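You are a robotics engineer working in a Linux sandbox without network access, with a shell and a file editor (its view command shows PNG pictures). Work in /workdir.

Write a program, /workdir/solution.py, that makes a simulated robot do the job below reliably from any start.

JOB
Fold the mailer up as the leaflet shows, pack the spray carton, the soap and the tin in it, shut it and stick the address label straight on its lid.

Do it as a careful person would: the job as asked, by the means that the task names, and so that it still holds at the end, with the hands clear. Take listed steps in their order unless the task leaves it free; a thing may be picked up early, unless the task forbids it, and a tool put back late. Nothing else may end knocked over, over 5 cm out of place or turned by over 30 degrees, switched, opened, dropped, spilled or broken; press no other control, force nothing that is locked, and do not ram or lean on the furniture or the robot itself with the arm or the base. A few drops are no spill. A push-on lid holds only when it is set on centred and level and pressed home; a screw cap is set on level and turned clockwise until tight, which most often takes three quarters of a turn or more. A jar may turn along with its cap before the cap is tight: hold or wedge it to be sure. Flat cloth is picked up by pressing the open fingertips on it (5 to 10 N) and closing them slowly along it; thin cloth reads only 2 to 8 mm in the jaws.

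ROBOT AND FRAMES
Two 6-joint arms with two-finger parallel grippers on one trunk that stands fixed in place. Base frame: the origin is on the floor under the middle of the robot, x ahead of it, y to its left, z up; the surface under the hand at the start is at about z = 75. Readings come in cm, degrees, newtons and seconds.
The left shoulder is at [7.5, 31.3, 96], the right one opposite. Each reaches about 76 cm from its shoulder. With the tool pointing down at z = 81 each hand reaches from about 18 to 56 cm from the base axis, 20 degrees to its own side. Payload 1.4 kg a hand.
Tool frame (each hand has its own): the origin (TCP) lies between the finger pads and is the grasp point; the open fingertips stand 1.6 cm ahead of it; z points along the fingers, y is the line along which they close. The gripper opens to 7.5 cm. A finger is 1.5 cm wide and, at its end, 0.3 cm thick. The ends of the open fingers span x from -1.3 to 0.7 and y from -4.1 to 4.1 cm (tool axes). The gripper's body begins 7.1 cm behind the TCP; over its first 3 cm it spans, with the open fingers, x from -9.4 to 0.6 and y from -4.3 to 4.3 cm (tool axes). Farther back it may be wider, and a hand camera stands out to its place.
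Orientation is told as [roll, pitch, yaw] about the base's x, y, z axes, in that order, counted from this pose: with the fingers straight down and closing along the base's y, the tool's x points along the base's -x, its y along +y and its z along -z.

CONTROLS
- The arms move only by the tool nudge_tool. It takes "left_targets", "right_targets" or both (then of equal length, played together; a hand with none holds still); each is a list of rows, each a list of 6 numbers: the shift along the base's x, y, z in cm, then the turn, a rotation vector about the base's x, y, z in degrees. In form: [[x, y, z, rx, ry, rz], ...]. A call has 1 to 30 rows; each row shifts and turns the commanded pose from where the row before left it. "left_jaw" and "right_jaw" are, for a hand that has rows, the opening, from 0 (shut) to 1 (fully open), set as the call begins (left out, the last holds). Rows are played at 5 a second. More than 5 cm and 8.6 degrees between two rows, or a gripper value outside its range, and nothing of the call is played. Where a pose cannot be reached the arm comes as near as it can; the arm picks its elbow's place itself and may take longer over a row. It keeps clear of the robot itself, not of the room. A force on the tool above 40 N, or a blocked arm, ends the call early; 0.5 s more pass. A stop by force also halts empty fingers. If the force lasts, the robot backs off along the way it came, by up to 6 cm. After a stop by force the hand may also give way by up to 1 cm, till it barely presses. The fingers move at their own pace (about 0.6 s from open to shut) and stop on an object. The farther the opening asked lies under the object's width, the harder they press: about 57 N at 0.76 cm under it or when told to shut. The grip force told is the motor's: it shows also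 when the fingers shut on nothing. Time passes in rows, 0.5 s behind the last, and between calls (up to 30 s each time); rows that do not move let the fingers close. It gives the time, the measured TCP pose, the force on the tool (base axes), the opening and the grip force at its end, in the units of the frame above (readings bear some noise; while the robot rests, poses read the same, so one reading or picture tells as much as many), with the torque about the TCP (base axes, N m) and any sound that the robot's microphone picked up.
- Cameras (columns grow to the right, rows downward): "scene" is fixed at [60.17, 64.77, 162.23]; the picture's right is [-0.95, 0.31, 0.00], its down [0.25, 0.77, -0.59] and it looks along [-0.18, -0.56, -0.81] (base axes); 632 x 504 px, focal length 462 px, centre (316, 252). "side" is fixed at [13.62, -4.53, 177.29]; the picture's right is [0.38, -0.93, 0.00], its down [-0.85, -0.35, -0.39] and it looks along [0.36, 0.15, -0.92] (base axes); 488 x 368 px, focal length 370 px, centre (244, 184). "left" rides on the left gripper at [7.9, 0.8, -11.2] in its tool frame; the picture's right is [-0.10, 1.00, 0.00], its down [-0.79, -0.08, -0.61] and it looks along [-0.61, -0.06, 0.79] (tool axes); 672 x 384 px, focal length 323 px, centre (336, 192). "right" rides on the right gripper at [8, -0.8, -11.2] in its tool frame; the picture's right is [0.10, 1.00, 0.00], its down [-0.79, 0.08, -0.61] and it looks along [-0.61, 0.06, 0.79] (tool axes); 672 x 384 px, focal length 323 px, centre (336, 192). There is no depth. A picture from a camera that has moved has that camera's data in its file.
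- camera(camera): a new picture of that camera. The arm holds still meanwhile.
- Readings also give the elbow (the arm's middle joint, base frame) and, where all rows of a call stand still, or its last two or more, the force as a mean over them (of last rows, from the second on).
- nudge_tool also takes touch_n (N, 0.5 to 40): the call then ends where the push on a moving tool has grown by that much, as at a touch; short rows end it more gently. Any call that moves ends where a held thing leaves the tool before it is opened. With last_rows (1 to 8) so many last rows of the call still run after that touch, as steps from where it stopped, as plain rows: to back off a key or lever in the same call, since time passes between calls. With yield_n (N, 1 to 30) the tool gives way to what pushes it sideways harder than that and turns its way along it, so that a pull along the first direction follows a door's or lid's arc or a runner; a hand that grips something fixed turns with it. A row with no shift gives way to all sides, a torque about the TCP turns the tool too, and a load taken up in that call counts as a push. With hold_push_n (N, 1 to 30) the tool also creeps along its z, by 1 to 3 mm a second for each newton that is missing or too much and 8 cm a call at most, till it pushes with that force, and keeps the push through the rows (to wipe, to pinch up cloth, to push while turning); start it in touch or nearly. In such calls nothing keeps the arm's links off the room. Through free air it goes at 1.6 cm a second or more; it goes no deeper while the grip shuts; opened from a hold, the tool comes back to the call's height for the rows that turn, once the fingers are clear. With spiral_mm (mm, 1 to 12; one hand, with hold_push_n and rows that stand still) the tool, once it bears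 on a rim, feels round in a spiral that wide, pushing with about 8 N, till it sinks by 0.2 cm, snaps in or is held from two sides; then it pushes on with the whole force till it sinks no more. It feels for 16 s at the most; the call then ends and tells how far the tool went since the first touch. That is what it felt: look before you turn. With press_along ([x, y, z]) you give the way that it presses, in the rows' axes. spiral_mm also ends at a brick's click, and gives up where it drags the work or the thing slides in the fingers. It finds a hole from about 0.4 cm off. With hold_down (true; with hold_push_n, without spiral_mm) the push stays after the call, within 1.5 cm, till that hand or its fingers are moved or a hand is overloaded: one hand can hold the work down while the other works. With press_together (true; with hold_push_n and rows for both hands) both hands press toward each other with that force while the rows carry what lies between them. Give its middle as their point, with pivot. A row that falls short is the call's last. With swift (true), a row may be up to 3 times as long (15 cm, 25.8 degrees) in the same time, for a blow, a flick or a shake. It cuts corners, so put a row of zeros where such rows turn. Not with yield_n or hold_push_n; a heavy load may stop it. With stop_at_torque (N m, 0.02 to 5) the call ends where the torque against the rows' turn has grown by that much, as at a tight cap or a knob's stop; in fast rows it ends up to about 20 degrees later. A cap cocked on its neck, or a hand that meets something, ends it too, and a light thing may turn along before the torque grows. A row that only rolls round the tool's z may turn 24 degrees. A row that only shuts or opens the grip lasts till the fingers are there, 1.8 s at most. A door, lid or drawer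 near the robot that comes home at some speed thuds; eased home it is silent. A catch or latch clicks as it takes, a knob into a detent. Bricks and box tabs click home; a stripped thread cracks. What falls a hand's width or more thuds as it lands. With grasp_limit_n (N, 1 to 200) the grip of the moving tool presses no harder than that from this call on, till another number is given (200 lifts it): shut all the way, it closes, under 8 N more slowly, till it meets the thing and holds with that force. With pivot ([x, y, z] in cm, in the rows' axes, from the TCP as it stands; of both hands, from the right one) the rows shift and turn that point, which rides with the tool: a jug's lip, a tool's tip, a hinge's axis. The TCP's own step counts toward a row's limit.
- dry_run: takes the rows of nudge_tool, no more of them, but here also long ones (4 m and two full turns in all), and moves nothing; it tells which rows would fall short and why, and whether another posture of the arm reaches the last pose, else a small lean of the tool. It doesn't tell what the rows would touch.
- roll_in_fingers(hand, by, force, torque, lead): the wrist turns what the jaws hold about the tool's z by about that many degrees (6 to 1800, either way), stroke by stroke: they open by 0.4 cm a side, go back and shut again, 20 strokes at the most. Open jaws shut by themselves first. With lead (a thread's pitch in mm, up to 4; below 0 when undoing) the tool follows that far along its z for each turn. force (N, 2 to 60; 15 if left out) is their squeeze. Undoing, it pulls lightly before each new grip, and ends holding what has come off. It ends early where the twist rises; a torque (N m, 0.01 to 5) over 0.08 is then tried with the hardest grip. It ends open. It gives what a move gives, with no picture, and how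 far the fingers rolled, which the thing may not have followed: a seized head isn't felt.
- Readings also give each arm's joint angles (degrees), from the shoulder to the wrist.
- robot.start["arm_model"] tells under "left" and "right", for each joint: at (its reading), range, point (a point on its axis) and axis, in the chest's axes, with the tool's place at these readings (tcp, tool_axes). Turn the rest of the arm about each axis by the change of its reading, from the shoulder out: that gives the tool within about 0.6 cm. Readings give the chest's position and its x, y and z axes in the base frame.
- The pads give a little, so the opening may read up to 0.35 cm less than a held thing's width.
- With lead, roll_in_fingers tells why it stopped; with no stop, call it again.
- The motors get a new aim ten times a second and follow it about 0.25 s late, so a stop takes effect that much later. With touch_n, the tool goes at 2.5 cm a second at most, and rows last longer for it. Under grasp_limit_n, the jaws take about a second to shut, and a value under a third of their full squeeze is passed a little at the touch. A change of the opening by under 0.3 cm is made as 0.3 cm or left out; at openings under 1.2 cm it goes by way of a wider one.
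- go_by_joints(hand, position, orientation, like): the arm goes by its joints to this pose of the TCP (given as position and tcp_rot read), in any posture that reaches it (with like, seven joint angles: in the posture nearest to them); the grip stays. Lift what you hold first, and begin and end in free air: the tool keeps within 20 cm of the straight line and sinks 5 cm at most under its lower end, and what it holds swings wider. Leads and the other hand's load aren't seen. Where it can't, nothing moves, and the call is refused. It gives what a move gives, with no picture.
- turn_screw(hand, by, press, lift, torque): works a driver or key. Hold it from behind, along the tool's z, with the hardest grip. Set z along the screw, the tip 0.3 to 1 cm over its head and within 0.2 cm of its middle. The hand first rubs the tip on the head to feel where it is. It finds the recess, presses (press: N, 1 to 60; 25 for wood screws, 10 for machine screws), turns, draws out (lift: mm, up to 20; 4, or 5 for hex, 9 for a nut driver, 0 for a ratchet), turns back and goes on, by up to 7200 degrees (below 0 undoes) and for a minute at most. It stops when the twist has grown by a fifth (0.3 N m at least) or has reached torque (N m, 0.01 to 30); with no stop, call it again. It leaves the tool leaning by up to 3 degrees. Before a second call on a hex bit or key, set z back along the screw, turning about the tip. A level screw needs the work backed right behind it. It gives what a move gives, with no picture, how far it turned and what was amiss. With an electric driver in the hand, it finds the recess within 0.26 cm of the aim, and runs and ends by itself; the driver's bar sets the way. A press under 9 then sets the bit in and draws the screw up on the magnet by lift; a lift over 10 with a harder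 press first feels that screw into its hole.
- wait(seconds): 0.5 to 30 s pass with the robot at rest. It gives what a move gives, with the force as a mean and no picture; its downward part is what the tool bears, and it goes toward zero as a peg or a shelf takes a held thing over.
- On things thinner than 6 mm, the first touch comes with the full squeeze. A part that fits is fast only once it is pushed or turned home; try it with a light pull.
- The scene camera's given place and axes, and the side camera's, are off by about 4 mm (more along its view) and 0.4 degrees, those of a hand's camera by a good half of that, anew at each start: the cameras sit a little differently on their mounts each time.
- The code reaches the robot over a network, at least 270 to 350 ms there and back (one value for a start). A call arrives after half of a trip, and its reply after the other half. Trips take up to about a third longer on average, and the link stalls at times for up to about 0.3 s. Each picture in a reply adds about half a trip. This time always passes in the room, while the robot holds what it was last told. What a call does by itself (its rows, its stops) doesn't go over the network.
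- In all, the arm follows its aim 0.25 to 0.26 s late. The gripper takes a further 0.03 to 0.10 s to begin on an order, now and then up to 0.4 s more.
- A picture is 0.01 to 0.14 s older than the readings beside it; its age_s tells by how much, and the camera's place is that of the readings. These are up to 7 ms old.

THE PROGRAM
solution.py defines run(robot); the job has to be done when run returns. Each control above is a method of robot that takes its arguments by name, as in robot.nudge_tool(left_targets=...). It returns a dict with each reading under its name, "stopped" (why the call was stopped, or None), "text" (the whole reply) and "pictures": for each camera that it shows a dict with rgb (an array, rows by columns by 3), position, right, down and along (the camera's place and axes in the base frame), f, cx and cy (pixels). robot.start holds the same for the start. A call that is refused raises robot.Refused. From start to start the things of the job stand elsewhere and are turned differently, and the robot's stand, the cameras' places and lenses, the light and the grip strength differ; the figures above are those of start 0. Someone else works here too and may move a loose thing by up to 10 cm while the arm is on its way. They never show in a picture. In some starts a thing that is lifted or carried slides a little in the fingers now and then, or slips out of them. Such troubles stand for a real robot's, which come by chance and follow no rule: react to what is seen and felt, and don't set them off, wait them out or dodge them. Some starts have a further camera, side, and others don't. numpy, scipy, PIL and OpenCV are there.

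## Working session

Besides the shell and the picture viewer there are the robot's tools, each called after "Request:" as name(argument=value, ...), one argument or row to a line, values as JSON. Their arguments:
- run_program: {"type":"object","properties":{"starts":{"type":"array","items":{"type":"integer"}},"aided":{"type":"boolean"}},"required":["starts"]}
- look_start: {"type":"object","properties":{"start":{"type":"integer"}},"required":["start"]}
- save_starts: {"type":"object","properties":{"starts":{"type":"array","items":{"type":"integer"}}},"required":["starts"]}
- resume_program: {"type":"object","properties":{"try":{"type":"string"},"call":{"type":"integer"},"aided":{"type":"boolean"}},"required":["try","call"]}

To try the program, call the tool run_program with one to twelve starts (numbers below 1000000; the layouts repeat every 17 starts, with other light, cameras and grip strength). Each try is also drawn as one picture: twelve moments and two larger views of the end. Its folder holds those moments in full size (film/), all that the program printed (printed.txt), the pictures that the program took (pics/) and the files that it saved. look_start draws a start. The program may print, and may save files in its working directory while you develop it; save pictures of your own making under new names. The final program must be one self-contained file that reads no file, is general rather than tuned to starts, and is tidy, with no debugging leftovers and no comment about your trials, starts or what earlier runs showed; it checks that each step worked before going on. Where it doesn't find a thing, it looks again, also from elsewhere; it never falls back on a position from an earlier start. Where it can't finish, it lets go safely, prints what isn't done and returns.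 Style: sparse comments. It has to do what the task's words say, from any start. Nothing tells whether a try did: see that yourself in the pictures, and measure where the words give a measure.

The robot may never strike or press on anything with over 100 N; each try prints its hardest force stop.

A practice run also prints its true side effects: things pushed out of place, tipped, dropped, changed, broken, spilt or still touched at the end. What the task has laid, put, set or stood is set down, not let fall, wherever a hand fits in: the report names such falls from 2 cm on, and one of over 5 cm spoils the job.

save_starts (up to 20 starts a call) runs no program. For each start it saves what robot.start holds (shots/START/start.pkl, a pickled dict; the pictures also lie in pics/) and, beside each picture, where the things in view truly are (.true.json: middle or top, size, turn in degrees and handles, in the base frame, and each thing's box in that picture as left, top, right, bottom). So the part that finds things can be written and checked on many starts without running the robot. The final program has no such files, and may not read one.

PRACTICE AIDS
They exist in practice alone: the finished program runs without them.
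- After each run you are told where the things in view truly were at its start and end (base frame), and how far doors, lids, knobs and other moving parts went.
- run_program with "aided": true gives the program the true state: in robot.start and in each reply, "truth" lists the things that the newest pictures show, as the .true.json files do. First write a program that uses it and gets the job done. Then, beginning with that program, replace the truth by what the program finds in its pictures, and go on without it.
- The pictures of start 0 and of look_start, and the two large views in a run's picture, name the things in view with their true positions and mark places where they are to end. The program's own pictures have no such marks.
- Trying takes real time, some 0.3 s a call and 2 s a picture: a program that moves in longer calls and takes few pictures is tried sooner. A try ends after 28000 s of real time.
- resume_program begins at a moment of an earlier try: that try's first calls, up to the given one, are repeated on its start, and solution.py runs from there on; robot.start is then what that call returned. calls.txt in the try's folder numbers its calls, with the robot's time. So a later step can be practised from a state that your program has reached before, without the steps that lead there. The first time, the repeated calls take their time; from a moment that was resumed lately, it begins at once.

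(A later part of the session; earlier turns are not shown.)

```bash
cd /workdir; cat dev/src/c_rig.py dev/src/d_look.py
```

```text
class Rig:
    """Both arms and all cameras, worked in a frame that lies on the table."""
    def __init__(s,robot):
        s.robot=robot; s.last=robot.start; s.heard=''
        s.arms={h:Arm(robot.start,h) for h in HAND.values()}; s.resume={}
        s.fixed=[name for name in ('scene','side') if name in robot.start['pictures']]
        s.bias={name:s.arms[name].bias if name in s.arms else np.zeros(6) for name in s.fixed+list(s.arms)}
        s.frame(0,0,0)
    def frame(s,x,y,yaw): s.origin,s.axes=vec(x,y,TABLE),rz(yaw)
    def local(s,p): return s.axes.T@(p-s.origin)
    def world(s,p): return s.origin+s.axes@p
    def tip(s,h):
        arm=s.arms[h]
        return s.local(arm.fk(arm.joints(s.last))[0])
    def aim(s,h):
        p,R=s.arms[h].goal
        return s.local(p),s.axes.T@R
    def gap(s,h): return s.last[h+'_finger_gap']
    def send(s,**call):
        s.last=reply=s.robot.nudge_tool(**call)
        s.heard+=' '.join(line for line in reply['text'].split('\n') if 'heard' in line)
        return reply
    def play(s,ways,jaw=None,step=2.5,turn=6,still=0,free=False,brace=None,**options):
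        """Move hands along ways, whose points are a place, or (place, orientation[, force]).

        With free, the miss at the end trims later moves. The hand named by brace pushes against the moving one.
        """
        plans={}
        for h,way in ways.items():
            R=s.aim(h)[1]; points=[]
            for w in way:
                p,turned,F=(*w,ZERO)[:3] if np.ndim(w[0]) else (w,None,ZERO); R=R if turned is None else turned
                points.append((s.world(vec(*p)),s.axes@R,s.axes@vec(*F)))
            plans[h]=s.arms[h].plan(points,step,turn)
        for other,pose in s.resume.items():
            if other not in ways: s.arms[other].goal,s.arms[other].force=pose[:2],pose[2]; plans[other]=[pose]
        if brace: plans[brace]=[(*s.arms[brace].goal,vec(-F[0],-F[1],s.arms[brace].force[2])) for _,_,F in plans[h]]
        s.resume={}; n=max(map(len,plans.values()))+still
        plans={h:poses+poses[-1:]*(n-len(poses)) for h,poses in plans.items()}
        if jaw is not None: options.update({h+'_jaw':g/7.5 for h,g in (jaw if isinstance(jaw,dict) else dict.fromkeys(ways,jaw)).items()})
        done=s.perform(plans,options)
        for h in ways if free and done else ():
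            miss=s.axes@(s.aim(h)[0]-s.tip(h))
            if norm(miss)<1.5: s.arms[h].trim=s.arms[h].trim+.5*miss
        return done
    def perform(s,plans,options,tries=3):
        arms={h:copy.copy(s.arms[h]) for h in plans}
        rows={h:[arms[h].row(*pose) for pose in poses] for h,poses in plans.items()}
        for h,arm in arms.items(): vars(s.arms[h]).update(vars(arm))
        n=len(rows[h])
        for i in range(0,n,30):
            reply=s.send(**{h+'_targets':rows[h][i:i+30] for h in rows},**options)
            if not reply['stopped'] and 'out of reach' not in reply['text']: continue
            for h,arm in s.arms.items():
                if h in plans or reply['stopped']: s.resume[h]=(*arm.goal,arm.force); arm.sync(reply)
            emptied=re.search(r'in row (\d+).*left the tool',reply['text'])
            if not emptied or not tries: return False
            k=min(i+int(emptied[1]),n)-1
            rest={h:plans.get(h,[pose]*n)[k:] for h,pose in s.resume.items()}; s.resume={}
            return s.perform(rest,options,tries-1)
        return True
    def go(s,h,*way,**options): return s.play({h:way},**options)
    def grip(s,h,gap,force=200):
        for _ in range(2):
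            was=s.gap(h); reply=s.send(**{h+'_targets':[[0]*6],h+'_jaw':gap/7.5},grasp_limit_n=force)
            if gap or reply[h+'_grip_force']>.6*min(force,40) or abs(was-s.gap(h))<.1: break
        return s.gap(h)
    def wait(s,seconds): s.last=s.robot.wait(seconds=seconds)
    def look(s,*names): return [View(name,s.robot.camera(camera=name)['pictures'][name],s) for name in names]
def hand_points(p,R,gap):
    share=np.linspace(0,1,7)[:,None,None,None]
    return p+np.vstack([(part[:,None]*share+part*(1-share)).reshape(-1,3) for part in hand_parts(gap)])@R.T
def distance(points,blocks):
    """The least distance of points from blocks, each given by its axes, middle and half sizes."""
    return min([np.linalg.norm(np.maximum(np.abs((points-c)@R)-half,0),axis=-1).min() for R,c,half in blocks],default=99.)
def blocks_of(body):
    if isinstance(body,Mailer):
        return [(R,t+R@(corners.max(0)+corners.min(0))/2,np.ptp(corners,axis=0)/2+.15*Z) for corners,R,t,_ in body.faces()]
    R,c=body.axes(),body.origin(); half=vec(*body.size)/2
    if isinstance(body,Label): return [(R,c+R@vec(4.3,0,3.75),vec(6,5.9,3.8)),(R,c+7.4*Z,vec(4,3,.2))]
    return [(R,c+half[2]*Z,half)]
def reaching(side,p,yaw=0,least=5):
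    """A hand pointing down at p, leaning back toward its shoulder as far as the distance asks."""
    out=vec(p[0]-6,p[1]-30*side,0); lean=np.interp(norm(out)+.5*max(p[2]-TABLE-8,0),[30,45,56,65],[least,max(least,9),27,46])
    return spin(unit(np.cross(out,Z)),lean)@tool(yaw)

class Watcher(Rig):
    """Keeps track of the mailer and of the other things on the table."""
    def survey(s):
        """Find the flat mailer, calibrate arms and cameras on its outline, then find all else."""
        spread=dict(x=3,y=3,yaw=8); s.firm=set()
        for _ in range(3):
            s.frame(0,0,0)
            s.play({HAND[side]:[(vec(25,5+24*side,19),tool(-20*side))] for side in SIDES},jaw=0,step=4,turn=8)
            views=s.look(*s.fixed,*s.arms)
            mailer=fit(search(Mailer(x=38.,y=5.),views,21,54,3),views,spread,(4,3,2,1.5,1,.6,.4),True)
            x,y=np.clip(mailer['x'],32,42),np.clip(mailer['y'],-8,16)
            for u,v,z,yaw,du,out in ((31-x,None,20,0,15,0),(3,22,15,-85,0,15),(7,15,13,-35,20,25),(-2,15,13,60,10,25),(-4,10,12,0,25,10)):
                s.play({HAND[side]:[(vec(x+u,y+v*side if v else 38*side,z),tool(yaw*side,du,-out*side))] for side in SIDES},step=4,turn=8)
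                views+=s.look(*s.arms)
            mailer=fit(mailer,views,spread,(2.5,2,1.5,1,.6,.4,.3),True)
            if mailer.support[1]>.85: break
            for bias in s.bias.values(): bias[:]=0
        else: raise Failed('the flat mailer was not found')
        for arm in s.arms.values(): arm.goal=arm.fk(arm.q)[:2]
        s.adopt(mailer); s.things={}
        for kind in GOODS+(Label,): s.find(kind,views)
        s.measure_table(Plan(views,0))
    def adopt(s,mailer): s.mailer=mailer; s.frame(mailer['x'],mailer['y'],mailer['yaw'])
    def measure_table(s,plan):
        """Mark the table's top, and find its front edge and the foot of the leaflet that stands at its back."""
        known=Plan.raster(sum(map(blocks_of,[s.mailer,*s.things.values()]),[]),1.5)
        bare=plan.seen&(known==0); warm=warmth(plan.rgb); middle=np.s_[50:100,70:210]
        wood=np.where(bare,np.sign(warm-.5*np.median(warm[middle][bare[middle]])),0)
        front=np.cumsum(wood[:70,70:210].sum(1)).argmin()
        back=int(np.median(np.cumsum(cv2.blur((wood+known)[100:145,120:170],(11,1)),0).argmax(0)))+100
        s.edge,s.foot=plan.CORNER[0]+plan.CELL*vec(front,back)
        s.table=cv2.medianBlur(np.uint8((wood>0)|(known>0)),13); s.table[:front]=s.table[back:]=0
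    def find(s,kind,views,near=None):
        """Find a thing in the pictures; failing that, look for it from elsewhere."""
        for x,y in ((31,38),(42,28),(30,16),(40,44),(30,-16),(31,-38),(None,None)):
            plan=Plan(views,kind.size[2]); options=[plan.spot(kind)]+([plan.spot(kind,near)] if near is not None else [])
            for thing,likeness in options[::-1]:
                if likeness<.4: continue
                thing=fit(thing,views,dict(x=1,y=1,yaw=10),(1,.7,.5,.3,.3))
                if thing.support[0]>25 and thing.support[1]>.5: s.things[kind]=thing; return thing
            if x is None: raise Failed(f'the {kind.name} was not found')
            side=kind.side*int(np.sign(y)); h=HAND[side]; p=vec(x,kind.side*y,TABLE+20)
            s.go(h,(s.aim(h)[0]*[1,1,0]+18*Z,None),(s.local(p),s.axes.T@reaching(side,p,0,12)),step=4,turn=8)
            views=views[-4:]+s.look(h,*s.fixed)
    def locate(s,expected={},hands=HAND.values()):
        """Measure the mailer's place and creases, and move the frame to it.

        expected gives the creases that were just worked: an angle, or the least, likeliest and greatest.
        """
        views=s.look(*s.fixed,*hands); guess=s.mailer.posed({k:np.median(a) for k,a in expected.items()})
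        spread=dict(x=1.5,y=1.5,yaw=5); spread.update({k:1 if k in s.firm else 10 if k in expected else 4 for k in guess.pose if k in CUT})
        def agreement(mailer): return sum(v.agreement(mailer) for v in views)
        def refine(mailer):
            for v in views: v.error[:]=0; v.place()
            mailer=fit(mailer,views,spread); spans={k:a for k,a in expected.items() if np.ndim(a)}
            for k,(least,likely,greatest) in spans.items():
                angles=[mailer[k],*np.arange(least,greatest+1,6.)]
                mailer=max((mailer.posed({k:a}) for a in angles),key=lambda m:agreement(m)-.03*abs(m[k]-likely))
            return fit(mailer,views,spread,(.8,.5,.3)) if spans else mailer
        mailer=refine(guess)
        if mailer.support[1]<.7: mailer=max(mailer,refine(search(guess,views,12,22.5)),key=agreement)
        s.adopt(mailer)
        return mailer
    def park(s,*sides):
        """Lift hands clear, to where their cameras overlook the mailer."""
        ways={}
        for side in sides or SIDES:
            p=s.aim(HAND[side])[0]; spot=s.origin+vec(-6,22*side,18); spot[0]=np.clip(spot[0],25,36)
            ways[HAND[side]]=[vec(*p[:2],max(p[2],12)),(s.local(spot),s.axes.T@reaching(side,spot,-15*side))]
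        s.play(ways,step=4,turn=8)
    def obstacles(s,*but):
        leaning=spin(Y,30); leaflet=(leaning,vec(s.foot,10,TABLE)+leaning@vec(5,0,15),vec(5,30,20))
        shelf=(np.eye(3),vec(0,0,TABLE),vec(15.5,70,11.5))
        return [leaflet,shelf]+[b for body in (s.mailer,*s.things.values()) if type(body) not in but for b in blocks_of(body)]
    def room(s,h,p,R,gap,blocks):
        """How far a hand would stay from the blocks in a pose of the base frame; below zero if it cannot get there."""
        try: s.arms[h].solve(p,R)
        except Unreachable: return -1.
        return distance(hand_points(p,R,gap),blocks)
```

```bash
cd /workdir; cat dev/src/d_move.py
```

```text
# What the work sweeps through, as (least u, greatest u, greatest |v|): at the height of the goods, and of the label feeder.
FLAT_LOW,FLAT_HIGH=((-13,30,15),(-6,14,24.5),(-2,4,27),(6,11,19)),((-8,10,29),(10,18,23),(18,30,15))
ROLL_LOW,ROLL_HIGH=((-18,7,19),(-6,6,24.5),(-3,1,28.5)),((-16,4,37),(4,8,25))
WORK_X=41.5
SHUTTING=(41,1)
def zone(at,spans): return [(np.eye(3),vec(at[0]+(a+b)/2,at[1],TABLE),vec((b-a)/2,v,9)) for a,b,v in spans]

class Arranger(Watcher):
    """Slides the mailer and the goods to where both hands can work on them."""
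    def hover(s,h,*way,**options): return s.go(h,*way,step=3.5,turn=8,free=True,**options)
    def press(s,h,p,R,force):
        s.hover(h,(p-10*R[:,2],R),p+1.4*Z,jaw=0); s.go(h,p,(p,None,-force*Z),step=.7)
    def withdraw(s,h,by=9):
        p,R=s.aim(h); s.go(h,p,p-R[:,2]*by)
    def bear_down(s,h,force): s.go(h,(*s.aim(h),-force*Z))
    def travel(s,h,p,R,gap,blocks,vias=([],),load=0,**options):
        """Go to a pose of the base frame by the first of some ways that keeps the hand and its load clear."""
        def room(way):
            poses=s.arms[h].plan([(p,R,ZERO) for p,R in way],3,15); ring=circle(load)
            rooms=[min(s.room(h,p,R,gap,blocks),distance(p+ring,blocks) if load else 9) for p,R,_ in poses]
            return min(*rooms,1.5)+np.minimum(rooms,1.5).mean()/10
        start,turned=s.arms[h].goal; middle=rotmat(rotvec(R@turned.T)/2)@turned; ways=[]
        for via in vias:
            for style,ending in ((R,1),(middle,1),(tool(0,10),1),(tool(0,10),2),(turned,1)):
                ways.append([(at,turned if norm((at-start)[:2])<1 else style if len(via)-k>=ending else R) for k,at in enumerate(via)]+[(p,R)])
        best=(-9,)
        for way in ways:
            best=max(best,(room(way),way),key=lambda option:option[0])
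            if best[0]>1.6: break
        return s.hover(h,*[(s.local(p),s.axes.T@R) for p,R in best[1]],**options)
    def roundabout(s,h,p):
        """Ways to a place: straight, or wide of the box."""
        side=1 if h=='left' else -1; start=s.arms[h].goal[0]; up=vec(*start[:2],max(start[2],TABLE+12.5))
        return [[up]]+[[up,s.mailer.origin()+vec(u,v*side,13)] for u,v in ((-3,24),(5,29),(-8,20),(5,36))]
    def choose_places(s):
        """Choose where the flaps are creased and where the side walls are rolled, with the hands clear of the feeder."""
        feeder=Plan.raster(blocks_of(s.things[Label]),1.5)
        def beside(x,spans,ys): return x,min(ys,key=lambda y:(feeder&Plan.raster(zone((x,y),spans))).sum())
        s.creasing=beside(np.clip(s.foot-30.5,33,max(35.5,s.edge+9)),FLAT_HIGH,range(3,13))
        s.rolling=beside(WORK_X,ROLL_HIGH,range(s.creasing[1],19))
        s.packing=WORK_X,min(s.rolling[1],10); s.swept=zone(s.creasing,FLAT_LOW)+zone(s.packing,ROLL_LOW+((0,12,19),))
        s.swept+=zone((WORK_X,s.creasing[1]),ROLL_LOW[:2])+zone(s.rolling,ROLL_LOW[:2])
        for t in np.linspace(0,1,6): s.swept+=blocks_of(s.dragged(t))
    def dragged(s,t):
        """The mailer part of the way to where it is creased; it keeps to the left, away from the feeder."""
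        x,y=s.creasing[0]-s.mailer['x'],s.creasing[1]-s.mailer['y']
        return s.mailer.posed(dict(x=s.mailer['x']+x*t,y=s.mailer['y']+y*(min(2*t,1) if y>0 else t),yaw=s.mailer['yaw']*(1-t)))
    def berth(s,thing,slack=0):
        """The nearest place in a straight line at which a thing is out of the way and easy to pick up."""
        others=[b for kind in GOODS if kind is not type(thing) and kind in s.things for b in blocks_of(s.things[kind])]
        feeder=Plan.raster(blocks_of(s.things[Label]),2); x,y=Plan.GRID; here=thing.origin()
        solid=Plan.raster(others)|feeder; reach=np.hypot(x-6,y-30*thing.side); edges=Plan.leeway(thing,1-s.table)
        margin=np.min([Plan.leeway(thing,solid)-3,Plan.leeway(thing,Plan.raster(s.swept))-1,edges-1,51-reach,x-29,y*thing.side-5],0)
        if margin[tuple(Plan.cell(here))]>-slack: return None
        passage=np.minimum(Plan.leeway(thing,solid|Plan.raster(blocks_of(s.mailer))),edges+1)
        cost=np.hypot(x-here[0],y-here[1])-12*np.minimum(margin,1.5); least=min(passage[tuple(Plan.cell(here))]-.4,.7)
        for k in cost.argsort(None)[:3000]:
            goal=vec(x.flat[k],y.flat[k],TABLE)
            if passage[tuple(Plan.cell(np.linspace(here,goal,40)).T)].min()>=least: return goal if norm(goal-here)>1.5 else None
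    def approach(s,kind,pose,gap):
        """Hover over a thing and measure it anew, till it is found where it was expected."""
        h=HAND[kind.side]; s.frame(0,0,0)
        for _ in range(4):
            was=s.things[kind]; p,R=pose(was); p=s.world(p+vec(0,0,12.5-p[2])-3*R[:,2]*[1,1,0])
            s.travel(h,p,R,gap,s.obstacles(),s.roundabout(h,p),jaw=gap,grasp_limit_n=200)
            thing=s.find(kind,s.look(h),was.origin())
            if norm(thing.origin()-was.origin())>2: continue
            p,R=pose(thing); s.hover(h,(p+4.5*Z,R)); was,thing=thing,s.find(kind,s.look(h),thing.origin())
            if norm(thing.origin()-was.origin())<1.5: return thing
        raise Failed(f'the {kind.name} would not stay put')
    def slide(s,kind,slack=0):
        """Slide one of the goods to its berth under the fingertips."""
        h=HAND[kind.side]
        def on_top(at): return vec(*at[:2],kind.size[2]),reaching(kind.side,at,heading(at-vec(6,30*kind.side,0)),4)
        for _ in range(3):
            if s.berth(s.things[kind],slack) is None: break
            thing=s.approach(kind,lambda thing:on_top(thing.origin()),2); goal=s.berth(thing,slack); slack=max(slack,.5)
            if goal is None: break
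            here=thing.origin(); p,R=on_top(here); push=2*unit(goal-here)-6*Z
            s.go(h,(p+1.2*Z,R),p,(p,R,-6*Z),step=.8)
            s.go(h,*[(*on_top(at),push) for at in np.linspace(here,goal,5)[1:]],step=1,turn=3,still=1)
            s.go(h,s.aim(h),s.aim(h)[0]+6*Z); s.find(kind,s.look(h),goal)
        s.go(h,s.aim(h)[0]*[1,1,0]+max(s.aim(h)[0][2],13)*Z); s.adopt(s.mailer)
    def clear_table(s):
        s.choose_places()
        for _ in range(2):
            for kind in GOODS:
                if s.berth(s.things[kind],.5) is not None: s.slide(kind)
    def drag(s):
        """Slide the flat mailer under two fingertips."""
        def at(side,t,push=0):
            def spot(t): m=s.dragged(t); return m.origin()+m.axes()@vec(u,13*side,.3)
            return s.local(spot(t)),s.axes.T@reaching(side,spot(t),0,3),push*(.35*s.axes.T@unit(spot(t)-spot(t-.01))-Z)
        for _ in range(4):
            u=8.5 if s.mailer['x']-13*abs(sind(s.mailer['yaw']))<30 else 0
            s.play({HAND[side]:[(at(side,0)[0]+z*Z,at(side,0)[1]) for z in (12,6)] for side in SIDES},jaw=0,step=3.5,turn=8,free=True)
            was=s.origin; s.locate()
            if norm(s.origin-was)>1.5: continue
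            if norm(s.origin[:2]-s.creasing)<1.2 and abs(s.mailer['yaw'])<3: return s.park()
            s.play({HAND[side]:[at(side,0)[0]+1.3*Z,at(side,0),(*at(side,0)[:2],-8*Z)] for side in SIDES},step=.9)
            s.play({HAND[side]:[at(side,t,8) for t in np.linspace(0,1,9)[1:]] for side in SIDES},step=1,turn=3,still=1)
            s.play({HAND[side]:[at(side,1),at(side,1)[0]+4*Z] for side in SIDES}); s.adopt(s.dragged(1))
        raise Failed('the mailer would not slide')
```

```bash
cd /workdir; cat dev/src/e_fold.py
```

```text
def torque(angle,length):
    """What it takes to bend a fresh crease, in N cm."""
    return .03*length*min(angle,13+.43*(angle-13))

class Flap:
    """Poses for raising a flat panel with the outer finger, which pushes on its cut edge and then on its underside."""
    GAP=5
    def __init__(s,u,v,depth): s.side,s.hinge,s.depth=int(np.sign(v)),vec(u,v,.15),depth
    def at(s,angle,radius,tilt=8,along=0,across=0,lift=0,down=0):
        out=s.side*Y; Q,T=spin(s.side*X,angle),spin(s.side*X,-tilt)
        return s.hinge+Q@(out*radius+(lift-.15)*Z)-T@out*s.GAP/2,T@tool(0,6),Q@(across*Z-along*out)-down*Z

def on_front(side,inward,v,radius=4.3,push=(0,0),out=30):
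    """A pose with the jaws across the front wall while that leans out a little."""
    return vec(-5.64,side*v,.15)+spin(Y,-11)@vec(inward,0,radius),tool(-90*side,11,-out*side),vec(push[0],push[1]*side,0)
def on_back_ear(side,wall,du,down=0,back=0):
    R=tool(0,du)
    return vec(5.64,9.4*side,.15)+spin(Y,-wall)@vec(4.4,0,3.2)-R[:,2]*back,R,-down*Z
def on_inner_wall(outer,top,inner,along):
    """The v and z of a point on the outer face of the inner side wall."""
    def way(angle): return vec(cosd(angle),sind(angle))
    return vec(9.83,.15)+6.9*way(outer)+.68*way(outer+top)+along*way(outer+top+inner)+.2*way(outer+top+inner-90)
def astride(side,z,down=0,out=0): return vec(3,9.5*side,z),tool(0,45),vec(0,out*side,-down)

class Folder(Arranger):
    """Makes the open box out of the flat mailer."""
    def pick_edge(s,flap):
        """Catch a flat panel's cut edge on a fingertip, by friction."""
        h,r=HAND[flap.side],flap.depth
        for _ in range(4):
            s.hover(h,flap.at(0,r+1.1,lift=8),jaw=flap.GAP); s.locate(hands=[h])
            s.hover(h,flap.at(0,r+1.1,lift=3),flap.at(0,r+1.1,lift=1.2))
            s.go(h,flap.at(0,r+1.1,down=4),flap.at(0,r-.2,along=3.5,down=4),flap.at(0,r,along=8.5,down=4),step=.5,still=1)
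            s.go(h,flap.at(0,r,along=8.5,down=2),flap.at(0,r,along=8.5),flap.at(8,r,along=8.5,across=1),step=.2)
            if (s.tip(h)-s.aim(h)[0])[1]*flap.side>-2.2: return
            s.go(h,flap.at(0,r,lift=2.5))
    def raise_flaps(s,side):
        """Bend up the end of a side panel, so that a finger fits under it later, and fold the back ear."""
        h,other=HAND[side],HAND[-side]; inner,top,ear=('inner',side),('top',side),('back ear',side)
        def raised(): return s.mailer[inner]+s.mailer[top]>12
        for _ in range(4):
            if raised() and s.mailer[ear]>72: return
            s.press(other,vec(7,-3.5*side,.3),tool(0,20,30*side),20)
            if not raised():
                flap=Flap(1,17.1*side,6.9); r=flap.depth; s.pick_edge(flap)
                s.go(h,*[flap.at(a,r,along=9,across=1.5) for a in (20,30,40,50,60)],step=.8)
                s.go(h,flap.at(45,r,along=2),flap.at(30,r+1),flap.at(35,r+3),step=1.5)
                s.mailer.pose.update({inner:20,top:5})
            if s.mailer[ear]<=72:
                flap=Flap(8.5,9.48*side,5.12); r=flap.depth
                if s.mailer[ear]<9:
                    s.pick_edge(flap); s.go(h,*[flap.at(a,r,along=9,across=1.5) for a in (18,28,38)],step=.6)
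                    s.go(h,flap.at(25,r,along=3),flap.at(15,r+1),step=1)
                else: s.hover(h,flap.at(0,r+1.5,15,lift=9),flap.at(15,r+1),jaw=flap.GAP)
                s.go(h,flap.at(3,r+1.3,28),flap.at(0,r+.8,30,down=1),step=1)
                s.go(h,flap.at(0,r-.6,30,2,down=1),flap.at(15,r-1,30,2,1),*[flap.at(a,3.8,30,1,torque(a,6.3)/3.8) for a in (30,45,65)],step=.7)
                over=[flap.at(a,3.8,np.interp(a,[90,150],[28,18]),0,torque(a,6.3)/3.8,-.15) for a in np.linspace(80,172,8)]
                s.go(h,*over,flap.at(176,3.8,18,0,12,-.15),step=1.2,still=3)
                s.go(h,*[flap.at(a,r,20) for a,r in ((172,3.8),(150,3.8),(120,4),(90,4.5),(80,8))],step=1.5)
            s.withdraw(other); s.park(); s.locate({inner:(0,20,36),ear:(0,90,102)})
        raise Failed('the flaps did not stay up')
    def raise_front(s):
        """Tip the mailer by a back ear, take the front wall from below, stand it up and crease it."""
        h,other,v='right','left',-5.5
        def finger(p,du,out,gap,force=ZERO):
            R=tool(90,du,out); return vec(*p)-R[:,1]*gap/2,R,force
        def wall(angle,radius,out,du,share,along=0):
            Q=spin(Y,angle); return finger(vec(-5.64,v,.15)+Q@vec(-radius,0,-.2),du,out,5,Q@vec(along*share,0,share*torque(angle,19)/radius))
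        def tipped(angle): return on_back_ear(1,back-angle,26-angle)
        back=s.take_back_ear(1,26); s.go(other,*[tipped(a) for a in (7,14,21)],step=1,turn=3,still=1)
        s.hover(h,finger((-12.9,v,13),5,15,7.5),finger((-12.9,v,8),15,15,7.5),jaw=7.5)
        s.go(h,finger((-12.8,v,4.7),20,15,7.5),finger((-10.9,v,3.8),20,15,7.5),step=1)
        s.play({h:[s.aim(h)],other:[tipped(21),tipped(11)]},jaw={h:0},step=.5,turn=2,grasp_limit_n=30)
        s.grip(h,0,30); s.grip(other,3); s.withdraw(other,6)
        s.go(h,finger((-5.64,v,5.6),0,25,0),step=1,turn=4); s.go(h,finger((-5.64,v,3.2),0,25,0),step=1)
        s.locate({'front':88}); s.press(other,vec(1.5,5,.3),tool(-90,0,-30),18); s.locate()
        s.go(h,wall(85,3.6,28,3,.3),wall(80,5.9,30,12,.6,-3),jaw=5,brace=other,step=1)
        s.go(h,*[wall(a,5.7,30,10,1.1) for a in (90,105,118,127)],brace=other,step=1); s.wait(20)
        s.go(h,*[wall(a,5.7,30,10,share) for a,share in ((115,.7),(100,.3),(80,0))],on_front(-1,0,4.5),brace=other,step=1.5)
        s.grip(h,0,40); s.withdraw(other,10); s.go(h,s.aim(h),(*s.aim(h),-10*Z))
    def fold_front_ear(s,side):
        """Sweep a front ear round and pinch it flat on the wall, which the other hand holds."""
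        h,other=HAND[side],HAND[-side]
        def finger(inward,v,gap=5.4,radius=4.3,push=(0,0)): return on_front(side,inward-gap/2,v,radius,push,34)
        s.hover(h,finger(-2.2,16,radius=11),jaw=5.4); s.locate({'front':79}); s.hover(h,finger(-2.2,13.5))
        s.go(h,*[finger(n,v,push=F) for n,v,F in ((0,13.5,(.5,0)),(2,13.1,(1.5,-.5)),(3.3,11.9,(1.5,-1)),(3.4,10.2,(.5,-2)))],step=1,brace=other)
        s.go(h,finger(3.3,9.8,4.2,push=(0,-2)),finger(3.3,7.8,4.2,push=(0,-3)),jaw=4.2,step=.7,brace=other,grasp_limit_n=200)
        s.go(h,finger(.1,7,0),jaw=0,step=.3,brace=other,grasp_limit_n=30); s.grip(h,0,30); s.bear_down(h,10)
        s.mailer.pose['front ear',side]=168
    def leave_front(s,side):
        h=HAND[side]; v=abs(s.aim(h)[0][1])
        s.go(h,on_front(side,0,v),on_front(side,1,v),jaw=4.2,step=.4,grasp_limit_n=200)
        s.go(h,on_front(side,1,v+1,8.5),on_front(side,1,v+3,12))
    def fold_front(s):
        s.raise_front(); s.fold_front_ear(1); s.leave_front(-1); s.fold_front_ear(-1); s.leave_front(1)
        s.locate({('front ear',1):103}); s.press('left',vec(1,5,.3),tool(-90,0,-30),18); s.leave_front(-1); s.withdraw('left',10); s.park()
        s.locate({'front':(30,68,90),**{('front ear',side):(0,103,115) for side in SIDES}})
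    def take_back_ear(s,side,du):
        """Pinch a back ear, and tell the angle of the back wall."""
        h=HAND[side]; s.hover(h,on_back_ear(side,s.mailer['back'],du+8,back=9),jaw=4); wall=s.locate(hands=[h])['back']
        s.hover(h,on_back_ear(side,wall,du+2,back=3)); s.go(h,on_back_ear(side,wall,du),step=1.5,free=True); s.grip(h,0,40)
        return wall
    def leave_back_ear(s,side):
        h=HAND[side]; s.go(h,s.aim(h),step=.7); s.grip(h,3.5); p,R=s.aim(h)
        s.go(h,p+vec(-2,0,5),(p+vec(-2,7*side,9),tool(0,20,-20*side)))
    def crease_back(s):
        """Turn the back wall up by its ears, hand over hand, and push the mailer out to where there is more room."""
        h,other='right','left'
        s.take_back_ear(1,2); s.go(other,*[on_back_ear(1,a,a+2,4) for a in (10,20,30,40,50)],turn=5,still=1)
        s.mailer.pose.update(back=48,lid=-3); s.take_back_ear(-1,8)
        s.grip(other,4); s.go(other,on_back_ear(1,50,50,back=4),(vec(-3,14,14),tool(0,30,-10)))
        def at(wall,down,share=1):
            p,R,F=on_back_ear(-1,wall,wall-41,down); return p+share*shift,R,F+2*unit(shift)*(0<share<1)
        shift=s.local(vec(WORK_X,s.creasing[1],TABLE))
        s.go(h,at(58,4,0),at(66,5,.1),at(76,5,.6),at(82,6,.99),at(90,10),at(98,12),step=.8,turn=5,still=1); s.wait(12)
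        s.go(h,at(85,6),at(72,3),at(60,1),turn=5); s.grip(h,3.5); s.withdraw(h,7)
        s.adopt(s.mailer.posed(dict(x=WORK_X,y=s.creasing[1],lid=0))); s.park(); s.locate({'back':(0,56,90)})
    def bar_walls(s):
        """Hold front and back wall upright between the left hand's open fingers, which rest on the ears."""
        h,other='left','right'; R=tool(90,0,-45)
        def at(u,z,force=ZERO): return vec(u,4,z-.45),R,force
        back=s.take_back_ear(-1,16)
        s.go(other,*[on_back_ear(-1,a,np.interp(a,[back,96],[16,54]),(a-back)/4) for a in np.linspace(back,96,5)],turn=5,still=1)
        p,turned=s.aim(other); shift=s.local(vec(*s.rolling,TABLE))
        if norm(shift)>1.5:
            s.go(other,(p,turned,-4*Z),(p+shift,turned,2*unit(shift)-4*Z),step=.7,still=1); s.adopt(s.mailer.posed(dict(x=s.rolling[0],y=s.rolling[1])))
        s.bear_down(other,12)
        s.go(h,(vec(-7,15,15),tool(0,20,-30)),jaw=5.6,step=3,turn=8); a=s.locate({'back':92})['front']
        u,z=-2.74+2.6*sind(a)-6.56*cosd(a),.15+6.56*sind(a)+2.6*cosd(a)
        s.hover(h,(vec(-5,10,14),tool(70,10,-35)),at(u,11),at(u,z+1.2))
        s.go(h,at(u,z+.1),at(u,z,vec(1,0,-4)),at(u+.8,z-.1,vec(3,0,-6)),at(-.3,6.7,vec(2,0,-10)),at(-.4,6.7,-22*Z),step=.4,still=1)
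        s.leave_back_ear(-1); s.go(h,at(-.5,6.7,vec(-2.5,0,-20)),jaw=6.8,still=2); s.locate({'front':87,'back':87})
    def unbar(s):
        p=s.aim('left')[0]
        s.go('left',p,p+vec(-.3,0,1.5),p+vec(-4,0,4),(vec(-6,10,14),tool(70,10,-35)),(vec(-7,15,15),tool(0,20,-30)),step=3,turn=8)
        s.locate(); s.carry(s.packing,-1); s.bear_down('right',8); s.locate()
    def roll_wall(s,side):
        """Lift a side panel, roll it over the ears and pinch it down till its tabs click into the base."""
        h=HAND[side]
        def finger(at,out,gap=0,push=(0,0),u=-.5,du=25):
            R=tool(0,du,-out*side); return vec(u,at[0]*side,at[1])+R[:,1]*side*gap/2,R,vec(0,push[0]*side,push[1])
        def under(angles,out): return finger(on_inner_wall(*angles,6.6)+vec(.6,0)-2*vec(sind(out-14),cosd(out-14)),out)
        s.hover(h,finger((26,9),30),finger((26,1.2),38),jaw=0)
        s.go(h,finger((23.2,.7),38),under((13,6,22),38),under((30,12,26),32),finger(on_inner_wall(45,16,30,4.7),25),finger(on_inner_wall(60,25,32,4.7),20),step=1.2)
        s.go(h,finger(on_inner_wall(68,14,52,4.9),20,7.5),jaw=7.5,step=.6,grasp_limit_n=200)
        s.go(h,finger((6,9.6),17,7.5,(-1,-1)),finger((4.7,7.6),15,7.5,(0,-2)),step=1)
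        s.go(h,finger((4.9,5.6),8,5.8,(0,-2)),jaw=5.8,step=.5); s.go(h,finger((5.6,4.4),3,4.6,(0,-2)),jaw=4.6,step=.5)
        s.go(h,finger((6.3,3.6),0,3.8,(0,-1),3,45),jaw=3.8,step=.8,turn=5)
        s.go(h,astride(side,3.2),jaw=0,step=.3,grasp_limit_n=7,still=3); s.grip(h,0,7)
        s.seat_wall(side)
        creases={(name,side):90 for name in ('outer','top','inner','front ear','back ear')}
        s.mailer.pose.update(creases,front=90,back=90); s.firm|={*creases,'front','back'}
    def seat_wall(s,side):
        """With the palm on the wall's top, work the jaws till the tabs are heard to go home."""
        h=HAND[side]; arm=s.arms[h]; arm.contact=vec(.5,0,-8.7); s.heard=''
        s.go(h,astride(side,1.8,3),step=.5,still=1); z=s.tip(h)[2]
        for _ in range(5):
            s.go(h,astride(side,z,2),still=1); s.grip(h,0); s.go(h,astride(side,z,20,4),still=1)
            s.go(h,astride(side,z,np.clip(47-s.last[h+'_wrist_force'][2],15,32),4),still=1)
            for _ in range(3):
                home='click' in s.heard; s.grip(h,1.3); s.grip(h,0)
                if home: break
            if 'click' in s.heard: break
        s.grip(h,1.3); s.go(h,astride(side,z,8)); s.grip(h,0,30); arm.contact=ZERO
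        if 'click' not in s.heard: raise Failed('the tabs did not click home')
    def carry(s,goal,*sides):
        """Slide the box by the side walls that the hands hold."""
        shift,turn=s.local(vec(*goal,TABLE)),-s.mailer['yaw']; held={HAND[side]:s.tip(HAND[side]) for side in sides}
        s.play({h:[(rz(turn*t)@p+shift*t,rz(turn*t)@tool(0,45),-2*Z) for t in np.linspace(0,1,5)] for h,p in held.items()},step=1,turn=3,still=1)
        s.adopt(s.mailer.posed(dict(x=goal[0],y=goal[1],yaw=0)))
    def leave_walls(s,goal=None):
        s.carry(goal or s.packing,*SIDES); s.play({h:[s.aim(h)] for h in s.arms},jaw=2.6,still=2,grasp_limit_n=200)
        s.play({h:[s.aim(h)[0]+vec(-2,0,3),(s.aim(h)[0]+vec(-4,0,8),tool(0,35)),(vec(-5,14*side,13),tool(0,20))] for side,h in HAND.items()})
        s.park(); s.locate()
    def place_box(s,goal):
        """Take the open box by its side walls and slide it to a place, unless it stands there."""
        for _ in range(3):
            if norm(s.origin[:2]-goal)<1.5 and abs(s.mailer['yaw'])<4: return
            s.play({h:[(vec(-4,12*side,12),tool(0,30))] for side,h in HAND.items()},jaw=4.5,step=3.5,turn=8,free=True); s.locate()
            s.play({h:[(vec(-1.5,9.5*side,9),tool(0,45)),vec(1,9.5*side,4.5)] for side,h in HAND.items()},step=1.5,free=True)
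            for h in s.arms: s.grip(h,0,25)
            s.leave_walls(goal)
        raise Failed('the box would not slide')
```

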